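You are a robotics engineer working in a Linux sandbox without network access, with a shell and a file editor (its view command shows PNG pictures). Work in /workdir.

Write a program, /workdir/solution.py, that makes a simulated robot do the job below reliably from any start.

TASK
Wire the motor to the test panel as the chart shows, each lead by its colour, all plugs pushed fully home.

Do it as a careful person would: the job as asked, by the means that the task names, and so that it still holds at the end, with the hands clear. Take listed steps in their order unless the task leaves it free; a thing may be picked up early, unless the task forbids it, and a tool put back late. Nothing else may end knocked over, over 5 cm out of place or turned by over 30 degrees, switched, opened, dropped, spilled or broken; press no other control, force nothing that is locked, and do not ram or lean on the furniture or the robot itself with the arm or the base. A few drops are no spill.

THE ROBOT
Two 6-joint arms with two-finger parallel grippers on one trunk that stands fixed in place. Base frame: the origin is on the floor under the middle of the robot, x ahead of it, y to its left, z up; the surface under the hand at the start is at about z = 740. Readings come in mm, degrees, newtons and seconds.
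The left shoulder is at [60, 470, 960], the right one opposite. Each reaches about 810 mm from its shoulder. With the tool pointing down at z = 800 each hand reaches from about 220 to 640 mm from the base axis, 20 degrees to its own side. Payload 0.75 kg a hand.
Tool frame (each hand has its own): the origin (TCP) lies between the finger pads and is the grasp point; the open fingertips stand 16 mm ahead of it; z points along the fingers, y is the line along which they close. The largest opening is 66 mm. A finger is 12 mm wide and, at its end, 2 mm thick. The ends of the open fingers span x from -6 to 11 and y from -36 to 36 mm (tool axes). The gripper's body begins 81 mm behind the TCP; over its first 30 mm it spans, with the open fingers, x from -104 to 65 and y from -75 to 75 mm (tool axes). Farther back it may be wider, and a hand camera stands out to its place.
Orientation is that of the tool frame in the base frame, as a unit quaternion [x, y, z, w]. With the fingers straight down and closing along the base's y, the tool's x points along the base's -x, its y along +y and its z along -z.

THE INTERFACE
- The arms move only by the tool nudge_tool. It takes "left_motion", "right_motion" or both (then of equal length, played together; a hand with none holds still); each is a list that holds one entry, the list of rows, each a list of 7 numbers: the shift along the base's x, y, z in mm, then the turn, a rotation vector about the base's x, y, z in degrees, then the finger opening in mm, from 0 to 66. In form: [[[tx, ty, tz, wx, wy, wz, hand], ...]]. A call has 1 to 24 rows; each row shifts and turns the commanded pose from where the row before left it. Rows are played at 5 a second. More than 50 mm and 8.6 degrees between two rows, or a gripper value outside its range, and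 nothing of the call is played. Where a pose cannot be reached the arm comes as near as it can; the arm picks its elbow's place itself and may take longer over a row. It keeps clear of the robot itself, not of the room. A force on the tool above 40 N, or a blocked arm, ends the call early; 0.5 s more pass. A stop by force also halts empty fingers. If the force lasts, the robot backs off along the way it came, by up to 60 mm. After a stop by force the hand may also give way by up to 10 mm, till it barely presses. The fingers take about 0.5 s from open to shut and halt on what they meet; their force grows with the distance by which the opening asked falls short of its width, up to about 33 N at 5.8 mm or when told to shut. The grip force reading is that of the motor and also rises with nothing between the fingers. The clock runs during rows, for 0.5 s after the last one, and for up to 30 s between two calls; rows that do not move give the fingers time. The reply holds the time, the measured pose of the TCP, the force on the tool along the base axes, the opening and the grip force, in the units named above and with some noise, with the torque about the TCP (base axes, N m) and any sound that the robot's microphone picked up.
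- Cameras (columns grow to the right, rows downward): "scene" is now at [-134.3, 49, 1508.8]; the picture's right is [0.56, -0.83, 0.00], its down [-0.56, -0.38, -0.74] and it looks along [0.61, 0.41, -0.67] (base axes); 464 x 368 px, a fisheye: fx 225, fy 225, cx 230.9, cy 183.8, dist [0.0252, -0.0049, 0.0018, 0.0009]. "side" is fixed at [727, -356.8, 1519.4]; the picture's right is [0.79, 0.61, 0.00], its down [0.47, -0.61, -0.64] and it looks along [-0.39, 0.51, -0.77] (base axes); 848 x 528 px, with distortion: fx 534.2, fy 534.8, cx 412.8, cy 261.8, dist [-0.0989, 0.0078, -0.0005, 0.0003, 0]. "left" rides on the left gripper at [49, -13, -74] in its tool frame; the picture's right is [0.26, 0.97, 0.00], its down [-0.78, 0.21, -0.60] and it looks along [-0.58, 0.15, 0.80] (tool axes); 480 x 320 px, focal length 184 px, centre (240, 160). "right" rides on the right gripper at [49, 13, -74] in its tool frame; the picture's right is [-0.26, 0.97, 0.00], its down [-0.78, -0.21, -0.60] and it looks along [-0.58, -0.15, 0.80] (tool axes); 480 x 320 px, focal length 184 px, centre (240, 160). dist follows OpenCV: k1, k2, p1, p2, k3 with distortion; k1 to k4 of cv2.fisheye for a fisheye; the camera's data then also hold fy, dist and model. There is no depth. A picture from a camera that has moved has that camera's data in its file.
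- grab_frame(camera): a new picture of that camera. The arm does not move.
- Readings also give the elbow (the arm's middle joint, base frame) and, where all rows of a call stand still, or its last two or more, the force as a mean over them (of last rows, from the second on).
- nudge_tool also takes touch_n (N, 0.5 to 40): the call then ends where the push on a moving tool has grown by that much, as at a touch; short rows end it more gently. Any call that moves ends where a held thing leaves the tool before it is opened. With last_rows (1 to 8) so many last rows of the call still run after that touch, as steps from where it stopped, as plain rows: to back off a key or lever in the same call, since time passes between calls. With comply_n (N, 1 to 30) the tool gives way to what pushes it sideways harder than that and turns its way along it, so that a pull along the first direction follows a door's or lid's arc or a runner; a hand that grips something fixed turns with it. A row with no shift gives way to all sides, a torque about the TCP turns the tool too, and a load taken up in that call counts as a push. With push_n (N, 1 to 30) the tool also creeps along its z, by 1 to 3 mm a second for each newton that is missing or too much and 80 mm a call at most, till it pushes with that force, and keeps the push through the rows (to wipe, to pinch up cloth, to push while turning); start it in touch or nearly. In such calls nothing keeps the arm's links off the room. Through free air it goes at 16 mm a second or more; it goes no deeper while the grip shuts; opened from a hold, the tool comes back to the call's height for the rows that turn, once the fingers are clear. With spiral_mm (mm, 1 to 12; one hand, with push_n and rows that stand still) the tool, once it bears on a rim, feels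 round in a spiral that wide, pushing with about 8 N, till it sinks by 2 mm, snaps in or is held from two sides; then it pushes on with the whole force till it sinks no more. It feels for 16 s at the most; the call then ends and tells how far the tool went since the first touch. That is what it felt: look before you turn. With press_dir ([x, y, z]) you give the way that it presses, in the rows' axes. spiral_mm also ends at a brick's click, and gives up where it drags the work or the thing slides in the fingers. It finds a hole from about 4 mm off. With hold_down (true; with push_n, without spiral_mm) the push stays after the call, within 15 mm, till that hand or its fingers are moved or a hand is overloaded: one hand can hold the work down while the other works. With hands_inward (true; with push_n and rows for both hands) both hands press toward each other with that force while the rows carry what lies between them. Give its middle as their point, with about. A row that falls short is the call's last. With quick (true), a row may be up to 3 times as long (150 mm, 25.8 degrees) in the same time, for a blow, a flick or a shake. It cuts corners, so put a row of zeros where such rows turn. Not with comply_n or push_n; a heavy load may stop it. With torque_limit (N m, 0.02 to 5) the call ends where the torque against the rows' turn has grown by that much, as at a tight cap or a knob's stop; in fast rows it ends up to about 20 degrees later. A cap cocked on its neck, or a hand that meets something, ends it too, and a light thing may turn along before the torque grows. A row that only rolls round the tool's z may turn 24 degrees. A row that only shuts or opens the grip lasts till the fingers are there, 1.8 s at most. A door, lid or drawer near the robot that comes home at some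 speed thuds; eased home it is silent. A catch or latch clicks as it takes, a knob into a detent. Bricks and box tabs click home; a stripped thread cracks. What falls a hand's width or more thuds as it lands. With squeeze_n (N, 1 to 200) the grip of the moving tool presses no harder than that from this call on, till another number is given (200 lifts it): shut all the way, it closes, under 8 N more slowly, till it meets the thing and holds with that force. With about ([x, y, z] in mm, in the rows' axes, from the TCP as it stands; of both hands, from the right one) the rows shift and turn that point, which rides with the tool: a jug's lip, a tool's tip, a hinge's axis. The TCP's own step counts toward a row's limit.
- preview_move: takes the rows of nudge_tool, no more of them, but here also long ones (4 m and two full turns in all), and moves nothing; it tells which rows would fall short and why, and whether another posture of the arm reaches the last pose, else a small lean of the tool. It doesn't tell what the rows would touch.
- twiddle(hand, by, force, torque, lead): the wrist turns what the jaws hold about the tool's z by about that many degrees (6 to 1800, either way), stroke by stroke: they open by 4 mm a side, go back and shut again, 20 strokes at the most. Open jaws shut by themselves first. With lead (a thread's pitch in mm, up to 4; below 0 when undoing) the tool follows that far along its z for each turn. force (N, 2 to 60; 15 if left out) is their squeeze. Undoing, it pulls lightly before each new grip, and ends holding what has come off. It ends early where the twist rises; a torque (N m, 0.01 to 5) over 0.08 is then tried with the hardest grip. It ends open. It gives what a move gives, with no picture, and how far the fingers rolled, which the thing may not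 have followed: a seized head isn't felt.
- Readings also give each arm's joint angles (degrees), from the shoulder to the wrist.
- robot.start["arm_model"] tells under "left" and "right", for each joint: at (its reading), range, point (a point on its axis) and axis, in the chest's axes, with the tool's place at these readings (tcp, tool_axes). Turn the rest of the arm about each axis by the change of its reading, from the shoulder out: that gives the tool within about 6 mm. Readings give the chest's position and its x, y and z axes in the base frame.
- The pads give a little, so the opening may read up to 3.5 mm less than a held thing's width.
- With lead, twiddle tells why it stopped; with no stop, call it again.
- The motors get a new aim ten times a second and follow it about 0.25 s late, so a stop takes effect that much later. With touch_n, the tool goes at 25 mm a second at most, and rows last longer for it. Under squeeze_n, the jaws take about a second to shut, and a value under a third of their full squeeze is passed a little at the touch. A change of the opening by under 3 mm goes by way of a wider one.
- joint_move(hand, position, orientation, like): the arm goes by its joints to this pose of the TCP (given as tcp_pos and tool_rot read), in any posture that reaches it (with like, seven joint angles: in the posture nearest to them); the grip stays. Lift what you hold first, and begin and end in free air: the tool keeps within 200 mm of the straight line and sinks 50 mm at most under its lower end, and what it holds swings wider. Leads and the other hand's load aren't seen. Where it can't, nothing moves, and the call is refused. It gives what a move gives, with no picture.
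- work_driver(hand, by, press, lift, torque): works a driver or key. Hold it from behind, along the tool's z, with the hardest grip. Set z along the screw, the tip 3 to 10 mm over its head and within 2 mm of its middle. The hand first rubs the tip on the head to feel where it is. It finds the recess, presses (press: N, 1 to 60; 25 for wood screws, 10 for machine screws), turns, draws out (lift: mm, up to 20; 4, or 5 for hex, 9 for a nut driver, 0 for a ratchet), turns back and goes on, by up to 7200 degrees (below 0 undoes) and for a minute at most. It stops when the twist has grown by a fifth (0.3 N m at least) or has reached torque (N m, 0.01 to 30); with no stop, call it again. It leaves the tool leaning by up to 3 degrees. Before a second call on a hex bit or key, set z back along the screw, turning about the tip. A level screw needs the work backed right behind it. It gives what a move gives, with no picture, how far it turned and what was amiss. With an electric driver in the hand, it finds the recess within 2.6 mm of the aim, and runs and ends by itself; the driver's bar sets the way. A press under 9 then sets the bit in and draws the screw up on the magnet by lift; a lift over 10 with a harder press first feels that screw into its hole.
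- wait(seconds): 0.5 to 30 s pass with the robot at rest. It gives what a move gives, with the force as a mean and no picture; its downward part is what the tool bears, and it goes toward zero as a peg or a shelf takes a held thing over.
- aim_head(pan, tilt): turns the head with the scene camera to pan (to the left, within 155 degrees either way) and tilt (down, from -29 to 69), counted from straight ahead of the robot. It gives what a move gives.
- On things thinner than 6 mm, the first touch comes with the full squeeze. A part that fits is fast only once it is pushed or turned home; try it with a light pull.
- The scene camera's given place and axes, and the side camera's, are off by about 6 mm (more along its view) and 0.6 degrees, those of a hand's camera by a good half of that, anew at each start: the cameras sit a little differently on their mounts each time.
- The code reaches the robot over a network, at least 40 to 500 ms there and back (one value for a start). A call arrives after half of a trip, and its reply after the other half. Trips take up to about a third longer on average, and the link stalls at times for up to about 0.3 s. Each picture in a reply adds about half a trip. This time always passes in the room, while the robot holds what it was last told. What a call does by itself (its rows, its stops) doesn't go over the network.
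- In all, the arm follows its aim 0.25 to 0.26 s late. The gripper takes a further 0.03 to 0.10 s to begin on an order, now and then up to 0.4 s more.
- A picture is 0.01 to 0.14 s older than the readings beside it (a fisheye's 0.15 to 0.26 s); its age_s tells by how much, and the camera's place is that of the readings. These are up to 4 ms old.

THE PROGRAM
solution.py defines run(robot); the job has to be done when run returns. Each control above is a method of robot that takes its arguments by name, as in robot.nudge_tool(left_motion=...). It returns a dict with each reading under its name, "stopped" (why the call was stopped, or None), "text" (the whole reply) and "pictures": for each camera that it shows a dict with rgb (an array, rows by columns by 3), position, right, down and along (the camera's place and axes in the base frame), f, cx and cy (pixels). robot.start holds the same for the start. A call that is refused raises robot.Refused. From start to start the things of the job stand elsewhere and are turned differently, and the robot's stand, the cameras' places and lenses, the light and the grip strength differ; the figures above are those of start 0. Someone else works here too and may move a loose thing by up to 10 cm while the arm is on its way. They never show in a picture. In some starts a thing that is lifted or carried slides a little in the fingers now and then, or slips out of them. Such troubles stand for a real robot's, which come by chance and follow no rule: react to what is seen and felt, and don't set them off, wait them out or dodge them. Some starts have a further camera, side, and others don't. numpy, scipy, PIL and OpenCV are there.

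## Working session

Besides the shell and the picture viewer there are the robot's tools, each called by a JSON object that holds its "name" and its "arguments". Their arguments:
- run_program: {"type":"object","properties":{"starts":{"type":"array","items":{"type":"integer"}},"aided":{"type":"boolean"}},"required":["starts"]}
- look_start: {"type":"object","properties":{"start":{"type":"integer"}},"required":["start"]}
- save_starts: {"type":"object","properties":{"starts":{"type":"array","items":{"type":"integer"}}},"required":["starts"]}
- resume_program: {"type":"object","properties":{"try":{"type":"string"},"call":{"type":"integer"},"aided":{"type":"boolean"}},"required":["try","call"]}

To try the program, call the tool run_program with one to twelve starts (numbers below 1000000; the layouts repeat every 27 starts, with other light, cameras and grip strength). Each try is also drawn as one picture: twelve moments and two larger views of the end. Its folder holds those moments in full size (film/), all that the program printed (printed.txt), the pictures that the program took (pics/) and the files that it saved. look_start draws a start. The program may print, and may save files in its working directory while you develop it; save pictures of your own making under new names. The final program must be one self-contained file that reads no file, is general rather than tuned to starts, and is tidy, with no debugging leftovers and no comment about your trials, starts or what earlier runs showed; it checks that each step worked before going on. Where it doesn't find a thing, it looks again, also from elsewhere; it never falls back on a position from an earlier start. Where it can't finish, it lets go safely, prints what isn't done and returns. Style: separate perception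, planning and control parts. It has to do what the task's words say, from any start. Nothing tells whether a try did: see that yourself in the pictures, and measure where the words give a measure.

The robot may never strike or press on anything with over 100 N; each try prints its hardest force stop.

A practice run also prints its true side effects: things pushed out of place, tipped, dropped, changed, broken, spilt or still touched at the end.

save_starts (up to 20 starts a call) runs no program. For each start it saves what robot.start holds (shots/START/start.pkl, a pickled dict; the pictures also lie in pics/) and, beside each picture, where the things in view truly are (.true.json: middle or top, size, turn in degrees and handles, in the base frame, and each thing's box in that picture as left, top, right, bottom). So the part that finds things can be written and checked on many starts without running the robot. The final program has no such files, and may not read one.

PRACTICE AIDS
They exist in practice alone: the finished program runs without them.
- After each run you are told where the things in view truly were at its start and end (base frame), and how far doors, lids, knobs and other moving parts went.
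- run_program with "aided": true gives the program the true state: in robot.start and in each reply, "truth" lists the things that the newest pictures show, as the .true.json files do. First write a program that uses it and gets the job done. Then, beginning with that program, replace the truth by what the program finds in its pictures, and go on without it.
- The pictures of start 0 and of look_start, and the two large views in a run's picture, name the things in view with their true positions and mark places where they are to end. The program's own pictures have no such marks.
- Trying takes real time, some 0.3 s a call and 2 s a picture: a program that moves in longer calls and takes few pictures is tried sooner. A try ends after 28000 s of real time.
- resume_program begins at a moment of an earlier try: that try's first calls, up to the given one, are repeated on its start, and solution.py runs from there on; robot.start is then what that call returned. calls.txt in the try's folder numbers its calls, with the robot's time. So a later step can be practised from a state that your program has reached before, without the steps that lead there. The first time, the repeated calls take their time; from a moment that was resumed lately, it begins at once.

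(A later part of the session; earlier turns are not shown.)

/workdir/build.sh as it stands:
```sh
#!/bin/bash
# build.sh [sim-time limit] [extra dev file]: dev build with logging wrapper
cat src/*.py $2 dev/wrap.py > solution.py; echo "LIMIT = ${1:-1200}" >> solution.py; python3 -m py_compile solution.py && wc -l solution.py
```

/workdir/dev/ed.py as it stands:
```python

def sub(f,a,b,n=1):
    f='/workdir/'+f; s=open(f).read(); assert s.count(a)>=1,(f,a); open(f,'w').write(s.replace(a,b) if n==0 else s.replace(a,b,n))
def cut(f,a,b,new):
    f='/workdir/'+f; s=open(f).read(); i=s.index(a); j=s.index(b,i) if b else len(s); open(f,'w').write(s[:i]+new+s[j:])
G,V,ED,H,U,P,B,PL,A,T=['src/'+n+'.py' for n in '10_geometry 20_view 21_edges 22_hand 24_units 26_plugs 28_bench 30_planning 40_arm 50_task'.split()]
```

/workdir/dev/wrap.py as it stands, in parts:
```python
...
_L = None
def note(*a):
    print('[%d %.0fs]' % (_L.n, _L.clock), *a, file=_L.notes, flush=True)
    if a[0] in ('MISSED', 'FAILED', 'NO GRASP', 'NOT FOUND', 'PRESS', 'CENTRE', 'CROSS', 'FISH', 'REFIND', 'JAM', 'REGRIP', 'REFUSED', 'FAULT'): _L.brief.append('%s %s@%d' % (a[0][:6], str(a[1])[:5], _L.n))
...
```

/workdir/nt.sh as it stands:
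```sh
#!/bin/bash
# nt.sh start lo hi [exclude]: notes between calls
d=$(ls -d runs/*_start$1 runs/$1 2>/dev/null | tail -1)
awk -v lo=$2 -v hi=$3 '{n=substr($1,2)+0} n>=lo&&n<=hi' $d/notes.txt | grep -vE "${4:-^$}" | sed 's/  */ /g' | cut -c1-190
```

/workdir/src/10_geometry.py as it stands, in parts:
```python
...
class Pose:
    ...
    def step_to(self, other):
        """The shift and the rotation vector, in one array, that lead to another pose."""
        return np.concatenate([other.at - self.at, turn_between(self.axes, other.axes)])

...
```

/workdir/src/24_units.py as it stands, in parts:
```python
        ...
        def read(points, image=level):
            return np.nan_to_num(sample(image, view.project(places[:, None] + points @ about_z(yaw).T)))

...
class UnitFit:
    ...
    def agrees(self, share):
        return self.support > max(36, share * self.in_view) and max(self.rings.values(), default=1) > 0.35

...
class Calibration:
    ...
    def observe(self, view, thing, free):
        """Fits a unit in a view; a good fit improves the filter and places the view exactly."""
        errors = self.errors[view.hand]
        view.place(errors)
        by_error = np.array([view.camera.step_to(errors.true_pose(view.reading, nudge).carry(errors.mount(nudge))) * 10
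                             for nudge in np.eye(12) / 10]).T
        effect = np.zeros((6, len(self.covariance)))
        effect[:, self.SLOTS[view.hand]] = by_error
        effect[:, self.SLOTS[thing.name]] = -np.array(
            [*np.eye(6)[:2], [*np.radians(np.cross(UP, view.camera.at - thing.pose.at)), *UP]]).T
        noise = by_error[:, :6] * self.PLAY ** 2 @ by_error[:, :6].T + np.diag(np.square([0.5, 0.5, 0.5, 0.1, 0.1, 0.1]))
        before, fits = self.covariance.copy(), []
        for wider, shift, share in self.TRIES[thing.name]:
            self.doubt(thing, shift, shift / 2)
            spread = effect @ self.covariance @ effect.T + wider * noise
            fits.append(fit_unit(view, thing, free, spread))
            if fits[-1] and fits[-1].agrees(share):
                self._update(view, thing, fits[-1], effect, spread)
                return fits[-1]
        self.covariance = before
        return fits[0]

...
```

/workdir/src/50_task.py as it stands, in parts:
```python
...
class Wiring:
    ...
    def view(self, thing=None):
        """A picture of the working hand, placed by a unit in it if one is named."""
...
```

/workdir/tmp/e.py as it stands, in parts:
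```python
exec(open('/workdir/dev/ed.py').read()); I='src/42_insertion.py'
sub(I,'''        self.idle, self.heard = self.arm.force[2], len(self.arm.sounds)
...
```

View /workdir/tmp/a.png

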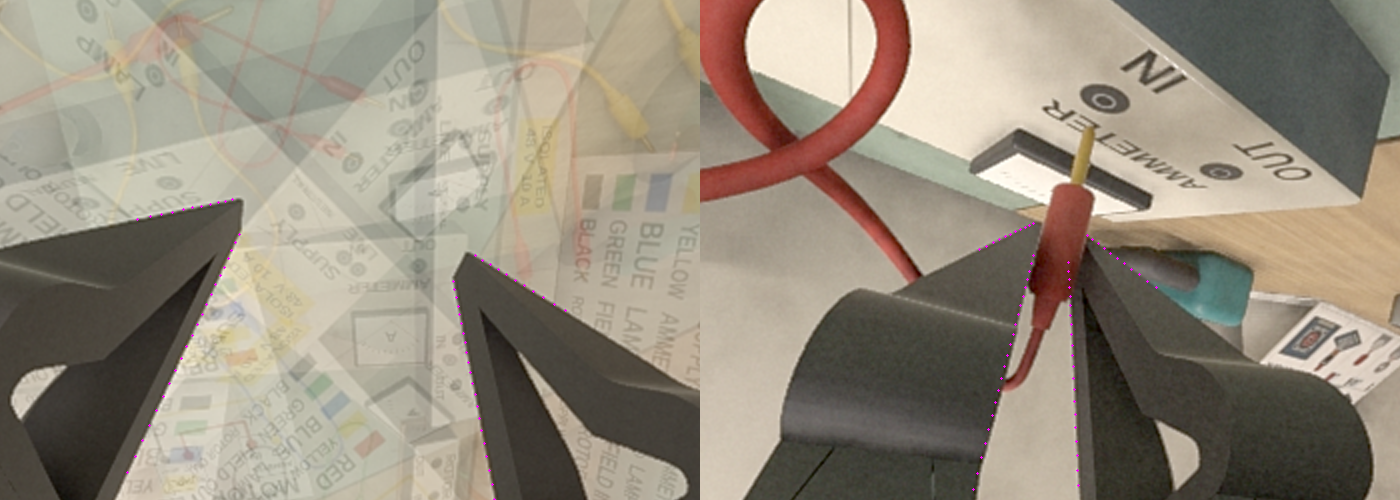

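```bash
cd /workdir && python3 - <<'E'
exec(open('dev/ed.py').read())
sub(U,'''            if fits[-1] and fits[-1].agrees(share):
''','''            if fits[-1] and '_L' in globals() and _L.n < 32: note('   cal', view.hand, thing.name, wider, fits[-1].agrees(share), '%.0f/%d' % (fits[-1].support, fits[-1].in_view), view.camera.step_to(fits[-1].camera), errors.values)  # dev
            if fits[-1] and fits[-1].agrees(share):
''')
E
./build.sh 60
```

```text
2151 solution.py
```

{"name": "run_program", "arguments": {"starts": [270017], "aided": true}}

```text
start 270017: the program ran to its end; ended at 117 s after 71 calls; force stops 0; side effects: none; picture: runs/025_start270017/film.png
truly, at the start (base frame, mm): red test lead middle [410.0, 168.0, 743.0]; red plug middle [429.0, 259.0, 746.0], turned 149.0 degrees; red plug middle [469.0, 240.0, 746.0], turned 147.0 degrees; yellow test lead middle [337.0, 69.0, 744.0]; yellow plug middle [313.0, 191.0, 746.0], turned -179.0 degrees; yellow plug middle [357.0, 192.0, 746.0], turned -178.0 degrees; blue test lead middle [400.0, -121.0, 742.0]; blue plug middle [328.0, -23.0, 746.0], turned 38.0 degrees; blue plug middle [367.0, -3.0, 746.0], turned 26.0 degrees; green test lead middle [455.0, -196.0, 744.0]; green plug middle [417.0, -270.0, 746.0], turned -19.0 degrees; green plug middle [460.0, -279.0, 746.0], turned -12.0 degrees; black test lead middle [355.0, -250.0, 742.0]; black plug middle [324.0, -378.0, 746.0], turned 176.0 degrees; black plug middle [368.0, -381.0, 746.0], turned -1.0 degrees; rewound motor middle [581.0, -263.0, 785.0], turned -94.0 degrees
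truly, at the end (base frame, mm): red test lead middle [450.0, 125.0, 746.0]; red plug middle [471.0, 123.0, 748.0], turned -161.0 degrees; yellow test lead middle [337.0, 69.0, 744.0]; yellow plug middle [313.0, 191.0, 746.0], turned -179.0 degrees; yellow plug middle [357.0, 192.0, 746.0], turned -178.0 degrees; blue test lead middle [400.0, -121.0, 742.0]; blue plug middle [328.0, -23.0, 746.0], turned 38.0 degrees; blue plug middle [367.0, -3.0, 746.0], turned 26.0 degrees; green test lead middle [455.0, -196.0, 744.0]; green plug middle [417.0, -270.0, 746.0], turned -19.0 degrees; green plug middle [460.0, -279.0, 746.0], turned -12.0 degrees; black test lead middle [355.0, -250.0, 742.0]; black plug middle [324.0, -378.0, 746.0], turned 176.0 degrees; black plug middle [368.0, -381.0, 746.0], turned -1.0 degrees; green work sock middle [503.0, -601.0, 743.0], its own corners (two of the hem, then the upper outer ends) [[319.0, -548.0, 746.0], [500.0, -690.0, 742.0], [705.0, -597.0, 744.0], [669.0, -526.0, 747.0]], the middle of its top edge [476.0, -587.0, 743.0], 100% lying open; green work sock middle [502.0, -746.0, 743.0], its own corners (two of the hem, then the upper outer ends) [[320.0, -687.0, 746.0], [496.0, -835.0, 742.0], [704.0, -749.0, 744.0], [670.0, -677.0, 747.0]], the middle of its top edge [476.0, -731.0, 743.0], 100% lying open
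Not done: no yellow plug is in AMMETER OUT; no red plug is in AMMETER IN; no red plug is in SUPPLY LIVE; no black plug is in SUPPLY NEUTRAL; no yellow plug is in LAMP IN; no blue plug is in LAMP OUT; no black plug is in ROTOR OUT; no green plug is in ROTOR IN; no green plug is in FIELD OUT; no blue plug is in FIELD IN.
FAILED red@58 wall 183 cpu 10
```

```bash
cd /workdir && ./nt.sh 025_start270017 16 125 "feel|arrive|pick|trim|yellow|blue|green|black" | head -90
```

```text
[25 38s] mount [ 8.6 -3.4 -3.7 -0.3 -0.1 0.1]
[25 38s] cal left panel 1 True 93/118 [ 4.8 -1.4 5.8 0.7 0.8 -3.4] [0. 0. 0. 0. 0. 0. 0. 0. 0. 0. 0. 0.]
[25 38s] cal left panel 1 True 115/167 [-3.4 0. -0.6 0.2 0.3 -0.2] [ 0.4 -0.2 -0.3 -0.6 1.6 -2.1 0.2 -0.1 1.1 -0. 0.1 0. ]
[25 38s] cal left panel 1 True 160/234 [-1.7 -0.6 -1.3 0.2 0.3 -0.1] [ 0.5 -0.2 -0.1 -0.7 1.4 -2.3 0.1 -0.2 1.7 -0. 0.1 0. ]
[25 38s] cal left panel 1 True 201/256 [ 0.8 0.1 -0.8 0. -0.5 -0. ] [ 0.5 -0.1 0. -0.6 1.3 -2.4 0.1 -0.3 2. -0.1 0.1 0. ]
[25 38s] cal left panel 1 True 156/214 [0.9 0.5 1. 0.1 0.1 0.1] [ 0.4 -0.1 0. -0.8 1.2 -2.6 0.1 -0.5 1.9 0. 0.1 0. ]
[25 38s] cal left motor 1 True 107/149 [ 1.1 -1.5 -0.1 -0.1 -0.1 0.1] [ 0.4 -0.1 0.1 -0.8 1.2 -2.7 0.1 -0.7 2. 0.1 0.1 0. ]
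[25 38s] red [465.4 238.6 746. ] hd 60 dip -0 sc 0.59 bu 0.00 room 20 20 true [469. 240. 746.] tilt 90 err [-1.1 3. 0. ]
[25 38s] red [424. 258.1 746. ] hd 60 dip -0 sc 0.50 bu 0.00 room 20 20 true [429. 259. 746.] tilt 90 err [-2.5 3.4 0. ]
[27 41s] cal left panel 1 True 197/296 [ 0.8 0.4 1.3 -0. -0.1 0. ] [ 0.4 -0.1 0.1 -0.8 1.2 -2.6 0.2 -0.9 2.1 0.1 0.1 0. ]
[27 41s] fit panel True 197/296 [ 0.9 0.3 1.1 -0. -0.2 0. ] [0.8 0.8 0.8 0.7 0.7]
[27 41s] red [464.9 237.3 746. ] hd 65 dip -0 sc 0.73 bu 0.00 room 20 20 true [469. 240. 746.] tilt 90 err [-2. 1.9 0. ]
[27 41s] red [424.8 255.5 746. ] hd 65 dip -0 sc 0.70 bu 0.00 room 20 20 true [429. 259. 746.] tilt 90 err [-2.1 1. 0. ]
[27 41s] PICK red SUPPLY LIVE ('left', 'body', 50, 0, 0, (6, 6)) 5.5 [424.8 255.5 746. ]
[30 47s] cal left panel 1 True 79/114 [ 0.7 -0.1 0.8 0. 0.1 0.1] [ 0.3 -0.1 0. -0.8 1.3 -2.6 0.2 -0.8 2.3 0.1 0.1 0. ]
[30 47s] fit panel True 79/114 [0.3 0.1 0.5 0. 0. 0.1] [0.5 0.7]
[30 47s] red [424.9 256.3 746. ] hd 66 dip -0 sc 0.72 bu 0.00 room 20 20 true [429. 259. 746.] tilt 90 err [-2. 1.9 0. ]
[32 49s] fit panel True 78/102 [ 0. 0.4 0.5 -0.1 0.3 0. ] [0.7 0.7]
[32 49s] red [425. 256.6 746. ] hd 66 dip -0 sc 0.76 bu 0.00 room 20 8 true [429. 259. 746.] tilt 90 err [-1.9 2.1 0. ]
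[37 55s] down [-0.4 0.9 -7. ] F [-10.7 8.7 15.2]
[39 57s] shut 10.5 F [ 3.7 -4.9 -0.2] middle [-0.6 -3.6 19.3]
[41 58s] hold w 10.5 tip [29. 0.7 36.6] slant 49.7->50.4 along 0.7 across -5.9 sc 0.72 true [433. 258. 776.] tilt 88 err [-0.8 2. -0.1]
[41 58s] insert SUPPLY LIVE 169.69600483121286
[45 68s] fit panel True 136/211 [-3.8 0.1 -5.3 -0.1 0.4 -0.1] [0.8 0.8]
[45 68s] hold w 10.5 tip [30.3 0.3 35.3] slant 50.4->52.9 along 0.1 across -1.9 sc 0.59 true [559. 126. 817.] tilt 3 err [-0.3 1.7 -0.8]
[45 68s] miss [ 1.4 -0.6 4.3] tilt 2.6
[47 71s] fit panel True 115/173 [-4. 0.6 -5.7 -0.1 0.4 -0.1] [0.7 0.9]
[47 71s] hold w 10.5 tip [29. 0.3 36.6] slant 52.9->48.5 along -0.2 across 1.9 sc 0.59 true [565. 126. 823.] tilt 5 err [-1. 1.6 -0.7]
[47 71s] miss [-7.1 -2.1 10.4] tilt 4.3
[49 74s] fit panel True 139/191 [-3.2 -0.5 -5.4 -0.1 0.2 -0. ] [0.9 0.8 0.8]
[49 74s] hold w 10.5 tip [29. 0.3 36.7] slant 48.5->48.5 along 0.1 across 0.0 sc 0.64 true [566. 125. 825.] tilt 1 err [-0.9 1.5 -1.6]
[49 74s] miss [-6.5 0.3 11.4] tilt 0.1
[51 76s] fit panel True 140/197 [-3.4 -0.2 -5.2 -0.1 0.3 -0. ] [0.8 0.8 0.8]
[51 76s] hold w 10.5 tip [28.5 0.4 37.4] slant 48.5->47.3 along 0.1 across 0.8 sc 0.62 true [565. 127. 824.] tilt 1 err [-0.7 1.6 -1.8]
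[51 76s] miss [-6.2 -2. 10.2] tilt 1.3
[51 76s] put down (array([458.4, 135. , 746. ]), np.float64(13.18811673571973))
[58 89s] FAILED red SUPPLY LIVE
[60 92s] fit panel True 118/161 [-0.7 1.6 -0.3 0.2 0.1 0.1] [0.7 0.8]
[62 95s] fit panel True 112/152 [-1.8 1.2 -1.3 0.4 0.2 0.1] [0.7 0.8]
[64 99s] fit panel True 121/176 [-1.5 -0.3 -0.4 -0.1 0.3 -0.2] [0.8 0.7]
[66 101s] fit motor True 99/122 [-1. 0. -1.7 -0.1 0.4 -0. ] [0.9 0.9 0.9]
[70 115s] fit motor True 78/102 [-0.8 3.1 -0. 0.2 0. 0.5] [0.7 0.7]
```

```bash
cd /workdir && ls && wc -l src/* && cat final.sh build.sh nt.sh ev.sh
```

```text
__pycache__
bak
build.sh
dev
ev.sh
final.sh
mont.py
nt.sh
pics
pk.py
runs
sh.py
shots
solution.py
src
start0
tmp
v.sh
   228 src/10_geometry.py
    52 src/20_view.py
    70 src/21_edges.py
    92 src/22_hand.py
   166 src/24_units.py
   317 src/26_plugs.py
    86 src/28_bench.py
   329 src/30_planning.py
   152 src/40_arm.py
   102 src/42_insertion.py
   489 src/50_task.py
  2083 total
#!/bin/bash
# final build: no dev lines
cat src/*.py | grep -v '# dev$' > solution.py; python3 -m py_compile solution.py && wc -l solution.py; grep -nE '\b(note|tell|show|true_near|tell_hold|_L|LIMIT|_tb)\b[(.]' solution.py; python3 -m pyflakes solution.py 2>/dev/null
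#!/bin/bash
# build.sh [sim-time limit] [extra dev file]: dev build with logging wrapper
cat src/*.py $2 dev/wrap.py > solution.py; echo "LIMIT = ${1:-1200}" >> solution.py; python3 -m py_compile solution.py && wc -l solution.py
#!/bin/bash
# nt.sh start lo hi [exclude]: notes between calls
d=$(ls -d runs/*_start$1 runs/$1 2>/dev/null | tail -1)
awk -v lo=$2 -v hi=$3 '{n=substr($1,2)+0} n>=lo&&n<=hi' $d/notes.txt | grep -vE "${4:-^$}" | sed 's/  */ /g' | cut -c1-190
#!/bin/bash
# ev.sh RUNNO [pattern]: key events per start
for d in runs/$1_start*; do echo "== $d"; grep -E "${2:-PICK|MISSED|FAILED|NO GRASP|NOT FOUND|put down|! [^N]|pop|Error|PRESS|RIM|REFIND|JAM|REGRIP}" $d/notes.txt | grep -v 'push told' | sed 's/  */ /g' | cut -c1-${3:-110}; done
```

```bash
cd /workdir && cat src/20_view* src/22_hand* src/40_arm*
```

```text
# ======================================================================================
# Perception: pictures
# ======================================================================================

def soft_step(values, middle, width):
    return np.clip(0.5 + (values - middle) / width, 0, 1)


def sample(image, pixels):
    """Bilinear values of an image at an array of (column, row); not a number outside it."""
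    flat = np.ascontiguousarray(pixels, np.float32).reshape(-1, 2)
    padded = np.zeros((-(-len(flat) // 1024) * 1024, 2), np.float32)
    padded[:len(flat)] = flat
    values = cv2.remap(image, padded.reshape(-1, 1024, 2), None, cv2.INTER_LINEAR,
                       borderMode=cv2.BORDER_CONSTANT, borderValue=(np.nan,) * 4)
    return values.reshape(-1, *image.shape[2:])[:len(flat)].reshape(pixels.shape[:-1] + image.shape[2:])


def fill_hull(mask, pixels):
    cv2.fillConvexPoly(mask, cv2.convexHull(np.clip(pixels * 4, -2e4, 2e4).astype(np.int32)), 1, shift=2)


class View:
    """A picture and the pose of its camera, whose axes are right, down and along."""

    def __init__(self, picture):
        self.rgb = np.asarray(picture["rgb"], np.float32)
        self.grey = self.rgb.mean(axis=2)
        self.camera = Pose(np.array(picture["position"], float),
                           np.array([picture["right"], picture["down"], picture["along"]], float).T)
        self.focal = float(picture["f"])
        self.centre = np.array([picture["cx"], picture["cy"]], float) - 0.5
        self.fisheye = picture["dist"] if picture.get("model") == "fisheye" else None

    def project(self, points, camera=None):
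        local = (camera or self.camera).to_local(points)
        plane = local[..., :2] / np.maximum(local[..., 2:], 1e-3)
        if self.fisheye is not None:
            radius = np.maximum(np.linalg.norm(plane, axis=-1, keepdims=True), 1e-9)
            angle = np.arctan(radius)
            plane = plane / radius * angle * np.polyval([*self.fisheye[::-1], 1], angle ** 2)
        return plane * self.focal + self.centre

    def rays(self, pixels):
        plane = (np.asarray(pixels, float) - self.centre) / self.focal
        return unit(np.concatenate([plane, np.ones_like(plane[..., :1])], axis=-1)) @ self.camera.axes.T

    def on_level(self, pixels, height):
        rays = self.rays(pixels)
        return self.camera.at + rays * (height - self.camera.at[2]) / np.minimum(rays[..., 2:], -1e-3)


# ======================================================================================
# Perception: the hand's own fingers
# ======================================================================================

# A finger in tool axes, y counted outward from its pad.
FINGER_BACK = (8.4, 2.05, 16.0), (16.65, 20.0, -25.0)
FINGER_EDGE = (-1.3, 0.0, 16.0), (-25.3, 6.7, -50.0)
FINGER_BLADE = [(8.4, 0, 16), (8.4, 2, 16), (-1.3, 0, 16), (19.7, 26.6, -40), (19.7, 5, -40), (-26, 6.7, -52)]
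FINGER_ROOT = [(x, y, z) for x, z in ((16, -32), (23, -39), (27.5, -46), (27, -52), (20, -70), (-26, -52), (-24, -70))
               for y in (5.5, 27)]
PINCH = np.array([3.4, 0.0, 12.0])        # the middle of the patch by which the pads hold a plug
WIDE = 66.0                               # the largest opening


def on_finger(points, side, width):
    return (np.array(points, float) + [0, width / 2, 0]) * [1, side, 1]


def nominal_mount(hand):
    """The hand's camera in tool axes."""
    along = unit(np.array([-0.5763, 0.1524 * SIDE[hand], 0.8029]))
    right = unit(np.cross(along, UP))
    return Pose(np.array([48.5, -12.9 * SIDE[hand], -74.05]), np.array([right, np.cross(along, right), along]).T)


def fit_mount(views):
    """Where a hand's camera sits in tool axes, from the outline of the fingers in views of one opening."""
    image, width = np.mean([view.grey for view in views], axis=0), np.mean([view.width for view in views])
    image = np.maximum(image, np.percentile(image, 22).astype(np.float32))       # hides the edges of the fingers' dark hollows
    outlines = [straight_edge(*on_finger(line, side, width), bright, 3.0)[1:last]
                for side in (1, -1)
                for line, bright, last in ((FINGER_BACK, (1, side, 1), 11), (FINGER_EDGE, (0, -side, 0), 22))]
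    edges, prior, spread = sum(outlines[1:], outlines[0]), nominal_mount(views[0].hand), np.diag(np.repeat([3.5, 0.3], 3) ** 2)
    fits = [align_camera(views[0], image, edges, prior, spread, reaches, prior.shifted(by))
            for by in grid([-4, 0, 4], [-3, 0, 3], [-3, 3]) for reaches in ((12, 8, 4, 2, 1.5, 1.5), (3, 2, 1.5, 1.5))]

    def light_outside(fit):
        return fit[1] @ np.nan_to_num(sample(image, views[0].project(edges.points + 0.7 * edges.bright, fit[0])))
    return max(fits, key=light_outside)[0]


class HandErrors:
    """How far a hand and its camera truly are from where the robot reads them."""

    # The offsets of the six joints, the shift of the shoulder, and the turn of the camera about the fingertips.
    SPREAD = np.array([1.0, 0.4, 0.6, 2.5, 1.5, 3.0, 1.2, 1.5, 2.0, 0.25, 0.25, 0.25])

    def __init__(self, hand):
        self.kinematics, self.values, self.fitted_mount = KINEMATICS[hand], np.zeros(12), nominal_mount(hand)

    def true_pose(self, reading, change=0.0):
        values = self.values + change
        return self.kinematics.pose(self.kinematics.joints(reading) + values[:6]).shifted(values[6:9])

    def reading_of(self, pose):
        return self.kinematics.pose(self.kinematics.joints(pose.shifted(-self.values[6:9])) - self.values[:6])

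    def mount(self, change=0.0):
        return self.fitted_mount.turned(turn((self.values + change)[9:]), np.zeros(3))


class HandView(View):
    """A view from a hand; once it is placed, tool and camera are where they are believed to truly be."""

    def __init__(self, picture, hand, width):
        super().__init__(picture)
        self.hand, self.width, self.colours, self.maps = hand, width, {}, {}
        self.mount = nominal_mount(hand)
        self.tool = self.reading = self.camera.carry(self.mount.inverse())
        self.fingers = None

    def place(self, errors):
        self.tool, self.mount = errors.true_pose(self.reading), errors.mount()
        self.camera, fingers = self.tool.carry(self.mount), np.zeros(self.grey.shape, np.uint8)
        for part, side in itertools.product((FINGER_BLADE, FINGER_ROOT), (1, -1)):
            fill_hull(fingers, self.project(on_finger(part, side, self.width), self.mount))
        self.fingers = cv2.dilate(fingers, np.ones((3, 3), np.uint8)) > 0

    def masked(self, image):
        image = image.astype(np.float32)
        image[self.fingers] = np.nan
        return image

    def cover(self, points):
        """The pixels that a convex body covers, even where it reaches behind the camera."""
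        between = np.concatenate([np.linspace(a, b, 25) for a, b in itertools.combinations(points, 2)])
        between, mask = between[self.camera.to_local(between)[:, 2] > 10], np.zeros(self.grey.shape, np.uint8)
        if len(between):
            fill_hull(mask, self.project(between))
        return mask > 0


# ======================================================================================
# Control: one arm
# ======================================================================================

# In degrees for each joint: how far friction makes it trail its command, and a swing that frees it.
FRICTION = np.array([0.17, 1.1, 0.44, 0.25, 0.28, 0.27])
FREEING_SWING = np.array([1.3, 3.8, 2.6, 2.0, 2.0, 2.0])
STIFFNESS = np.array([1.0, 4.0, 3.6, 1.4, 2.3, 0.5])        # N m for each degree
SWING_PARTS = (1, 1, 0.55, 0.28, 0.12, 0.04, 0)
STIR_PARTS = (0.6, 0.8, 1, 1, 1, 1, 1, 1, 0.8, 0.7, 0.6, 0.5, 0.3, 0)
PAD_GIVE = 1.5
LIGHT_SQUEEZE, FULL_SQUEEZE = 12, 200


class Arm:
    """Moves one hand.  Its poses are true ones: the errors of the readings are allowed for."""

    def __init__(self, robot, hand, errors):
        self.robot, self.hand, self.errors = robot, hand, errors
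        self.kinematics = KINEMATICS[hand]
        self._read(robot.start)
        self.sent, self.opening = self.reading, float(np.clip(self.width, 0, WIDE))
        self.way = np.ones(6)
        self.sounds = []

    def _read(self, reply):
        self.reading = Pose(np.array(reply[self.hand + "_tcp_pos"], float),
                            Rotation.from_quat(reply[self.hand + "_tool_rot"]).as_matrix())
        self.force = np.array(reply[self.hand + "_force"], float)
        self.width = reply[self.hand + "_width"]

    @property
    def pose(self):
        return self.errors.true_pose(self.reading)

    @property
    def command(self):
        """Where the hand was last told to be, which the soft joints only roughly follow."""
        return self.errors.true_pose(self.sent)

    def holds(self, part="body"):
        """Whether the shut fingers stand about as far apart as that part of a plug is thick."""
        return self.opening == 0 and self.width > 1 and abs(self.width + PAD_GIVE - 2 * PARTS[part][1]) < 2.2

    def picture(self):
        view = HandView(self.robot.grab_frame(camera=self.hand)["pictures"][self.hand], self.hand, self.width)
        self.reading = view.reading
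        return view

    def play(self, poses, opening=None, **options):
        """Commands the poses one after the other, five a second; false if the move was stopped or refused."""
        self.opening = self.opening if opening is None else float(opening)
        poses, rows = [self.errors.reading_of(pose) for pose in poses], []
        for before, after in zip([self.sent] + poses, poses):
            step = before.step_to(after)
            count = int(max(np.linalg.norm(step[:3]) / 49.5, np.linalg.norm(step[3:]) / 8.5)) + 1
            rows += [[*map(float, step / count), self.opening]] * count
        while rows:
            try:
                reply = self.robot.nudge_tool(**{self.hand + "_motion": [rows[:24]]}, **options)
            except self.robot.Refused:
                note('REFUSED', _tb.format_exc()[-200:])  # dev
                return False
            self._read(reply)
            self.sounds += re.findall("snap|pop", str(reply.get("heard")))
            if reply["stopped"] or any("out of reach" in key for key in reply):
                self.sent = self.reading
                return False
            for row in rows[:24]:
                self.sent = Pose(self.sent.at + row[:3], turn(row[3:6]) @ self.sent.axes)
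            rows = rows[24:]
        return True

    def shift(self, by, step=25.0, **options):
        start, count = self.command, int(np.linalg.norm(by) / step + 0.999) or 1
        return self.play([start.shifted(by * part) for part in np.arange(1, count + 1) / count], **options)

    def grip(self, opening, squeeze=FULL_SQUEEZE):
        return self.play([self.command], opening, squeeze_n=squeeze)

    def travel(self, goals, step=45.0, **options):
        poses = [self.command]
        for goal in goals:
            if np.abs(poses[-1].step_to(goal)).max() > 0.5:
                poses += self.kinematics.path(poses[-1], goal, step)
        return self.play(poses[1:] or poses, **options)

    def arrive(self, goal, onward, **options):
        """Brings the hand itself to the goal, each joint turning the way it has to go on along onward.

        What it then misses the goal by is put down to the command, so that the next arrival is closer.
        """
        joints = self.kinematics.joints(goal)
        self.way = np.where(self.kinematics.joints(goal.shifted(onward)) >= joints - 1e-4, 1.0, -1.0)
        swings = [self.kinematics.pose(joints + self.way * (FRICTION - FREEING_SWING * part)) for part in SWING_PARTS]
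        if not self.play(self.kinematics.path(self.command, swings[0], 30) + swings[1:], **options):
            return False
        missed = self.errors.reading_of(goal).step_to(self.reading)
        note('   arrive', missed)  # dev
        self.sent = Pose(self.sent.at + np.clip(missed[:3], -12, 12), turn(np.clip(missed[3:], -2, 2)) @ self.sent.axes)
        return True

    def trim(self, point, target, onward, tolerance):
        """After arrive, brings a point of the tool onto the line that runs along onward through the target.

        Where a joint has gone too far the arm swings back and comes again, so that its friction stays as it was.
        """
        for gain in (0.9, 0.7, 0.5):
            pose = self.pose
            miss, joints = target - pose.to_world(point), self.kinematics.joints(pose)
            if np.linalg.norm(miss - onward * (miss @ onward)) < tolerance:
                break
            miss = gain * (miss - onward * np.clip(miss @ onward, -2, 0))
            errors = [self.kinematics.joints_with_wrist(pose.at + miss + onward * ahead, joints[3:]) - joints
                      for ahead in (0, -1.5, 1.5)]
            error = min(errors, key=lambda turns: (turns * self.way < -0.05).any())
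            aim, overshot = self.kinematics.joints(self.command) + error, (error * self.way < -0.05).any()
            back = self.way * FREEING_SWING * [1, 1, 1, 0, 0, 0]
            poses = [aim - back * part for part in SWING_PARTS] if overshot else [aim - error / 2, aim]
            if not self.play([self.kinematics.pose(joints) for joints in poses]):
                break
            note('   trim was', miss / gain, 'now', target - self.pose.to_world(point), overshot)  # dev

    def feel_along(self, way, distance, beyond):
        """After arrive, goes on by about a distance, and by up to beyond more; true if the hand met something."""
        start, told = self.pose.at, 0.0
        for goal in [*np.arange(7, distance - 4, 7), *np.arange(distance - 1, distance + beyond + 1, 2.5)]:
            free, told = self.shift(way * (goal - told), step=5), goal
            note('   feel %.1f of %.1f: behind %.1f' % (told, distance, told - (self.pose.at - start) @ way), self.force)  # dev
            if told - (self.pose.at - start) @ way > (2.2 if told > distance - 2 else 5) or not free:
                return True
        return False

    def ease(self, goal, point, force=0.0, stir=0.0):
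        """After arrive, a short move that ends with a point of the tool pressing down with a force.

        Each joint is told its angle at the goal, what its friction takes if it has to turn, and its share of the
        force.  With stir, the wrist then circles by so many degrees.
        """
        joints = self.kinematics.joints(goal)
        urge = np.clip((joints - self.kinematics.joints(self.pose)) / 0.22, -1, 1)
        drops = [goal.to_world(point)[2] - self.kinematics.pose(joints + nudge).to_world(point)[2] for nudge in np.eye(6)]
        aim = self.kinematics.pose(joints + FRICTION * urge + force * np.degrees(drops) / 1000 / STIFFNESS)
        circles = [aim.turned(turn(aim.axes @ about_z(60 * step)[:, 0] * stir * size), aim.to_world(-UP * HAND_LENGTH))
                   for step, size in enumerate(STIR_PARTS)]
        return self.play(self.kinematics.path(self.command, aim, 3.0) + (circles if stir else []))

    def relax(self):
        """Takes the command back to where the hand is, so that it presses no more."""
        return self.play([self.pose])
```

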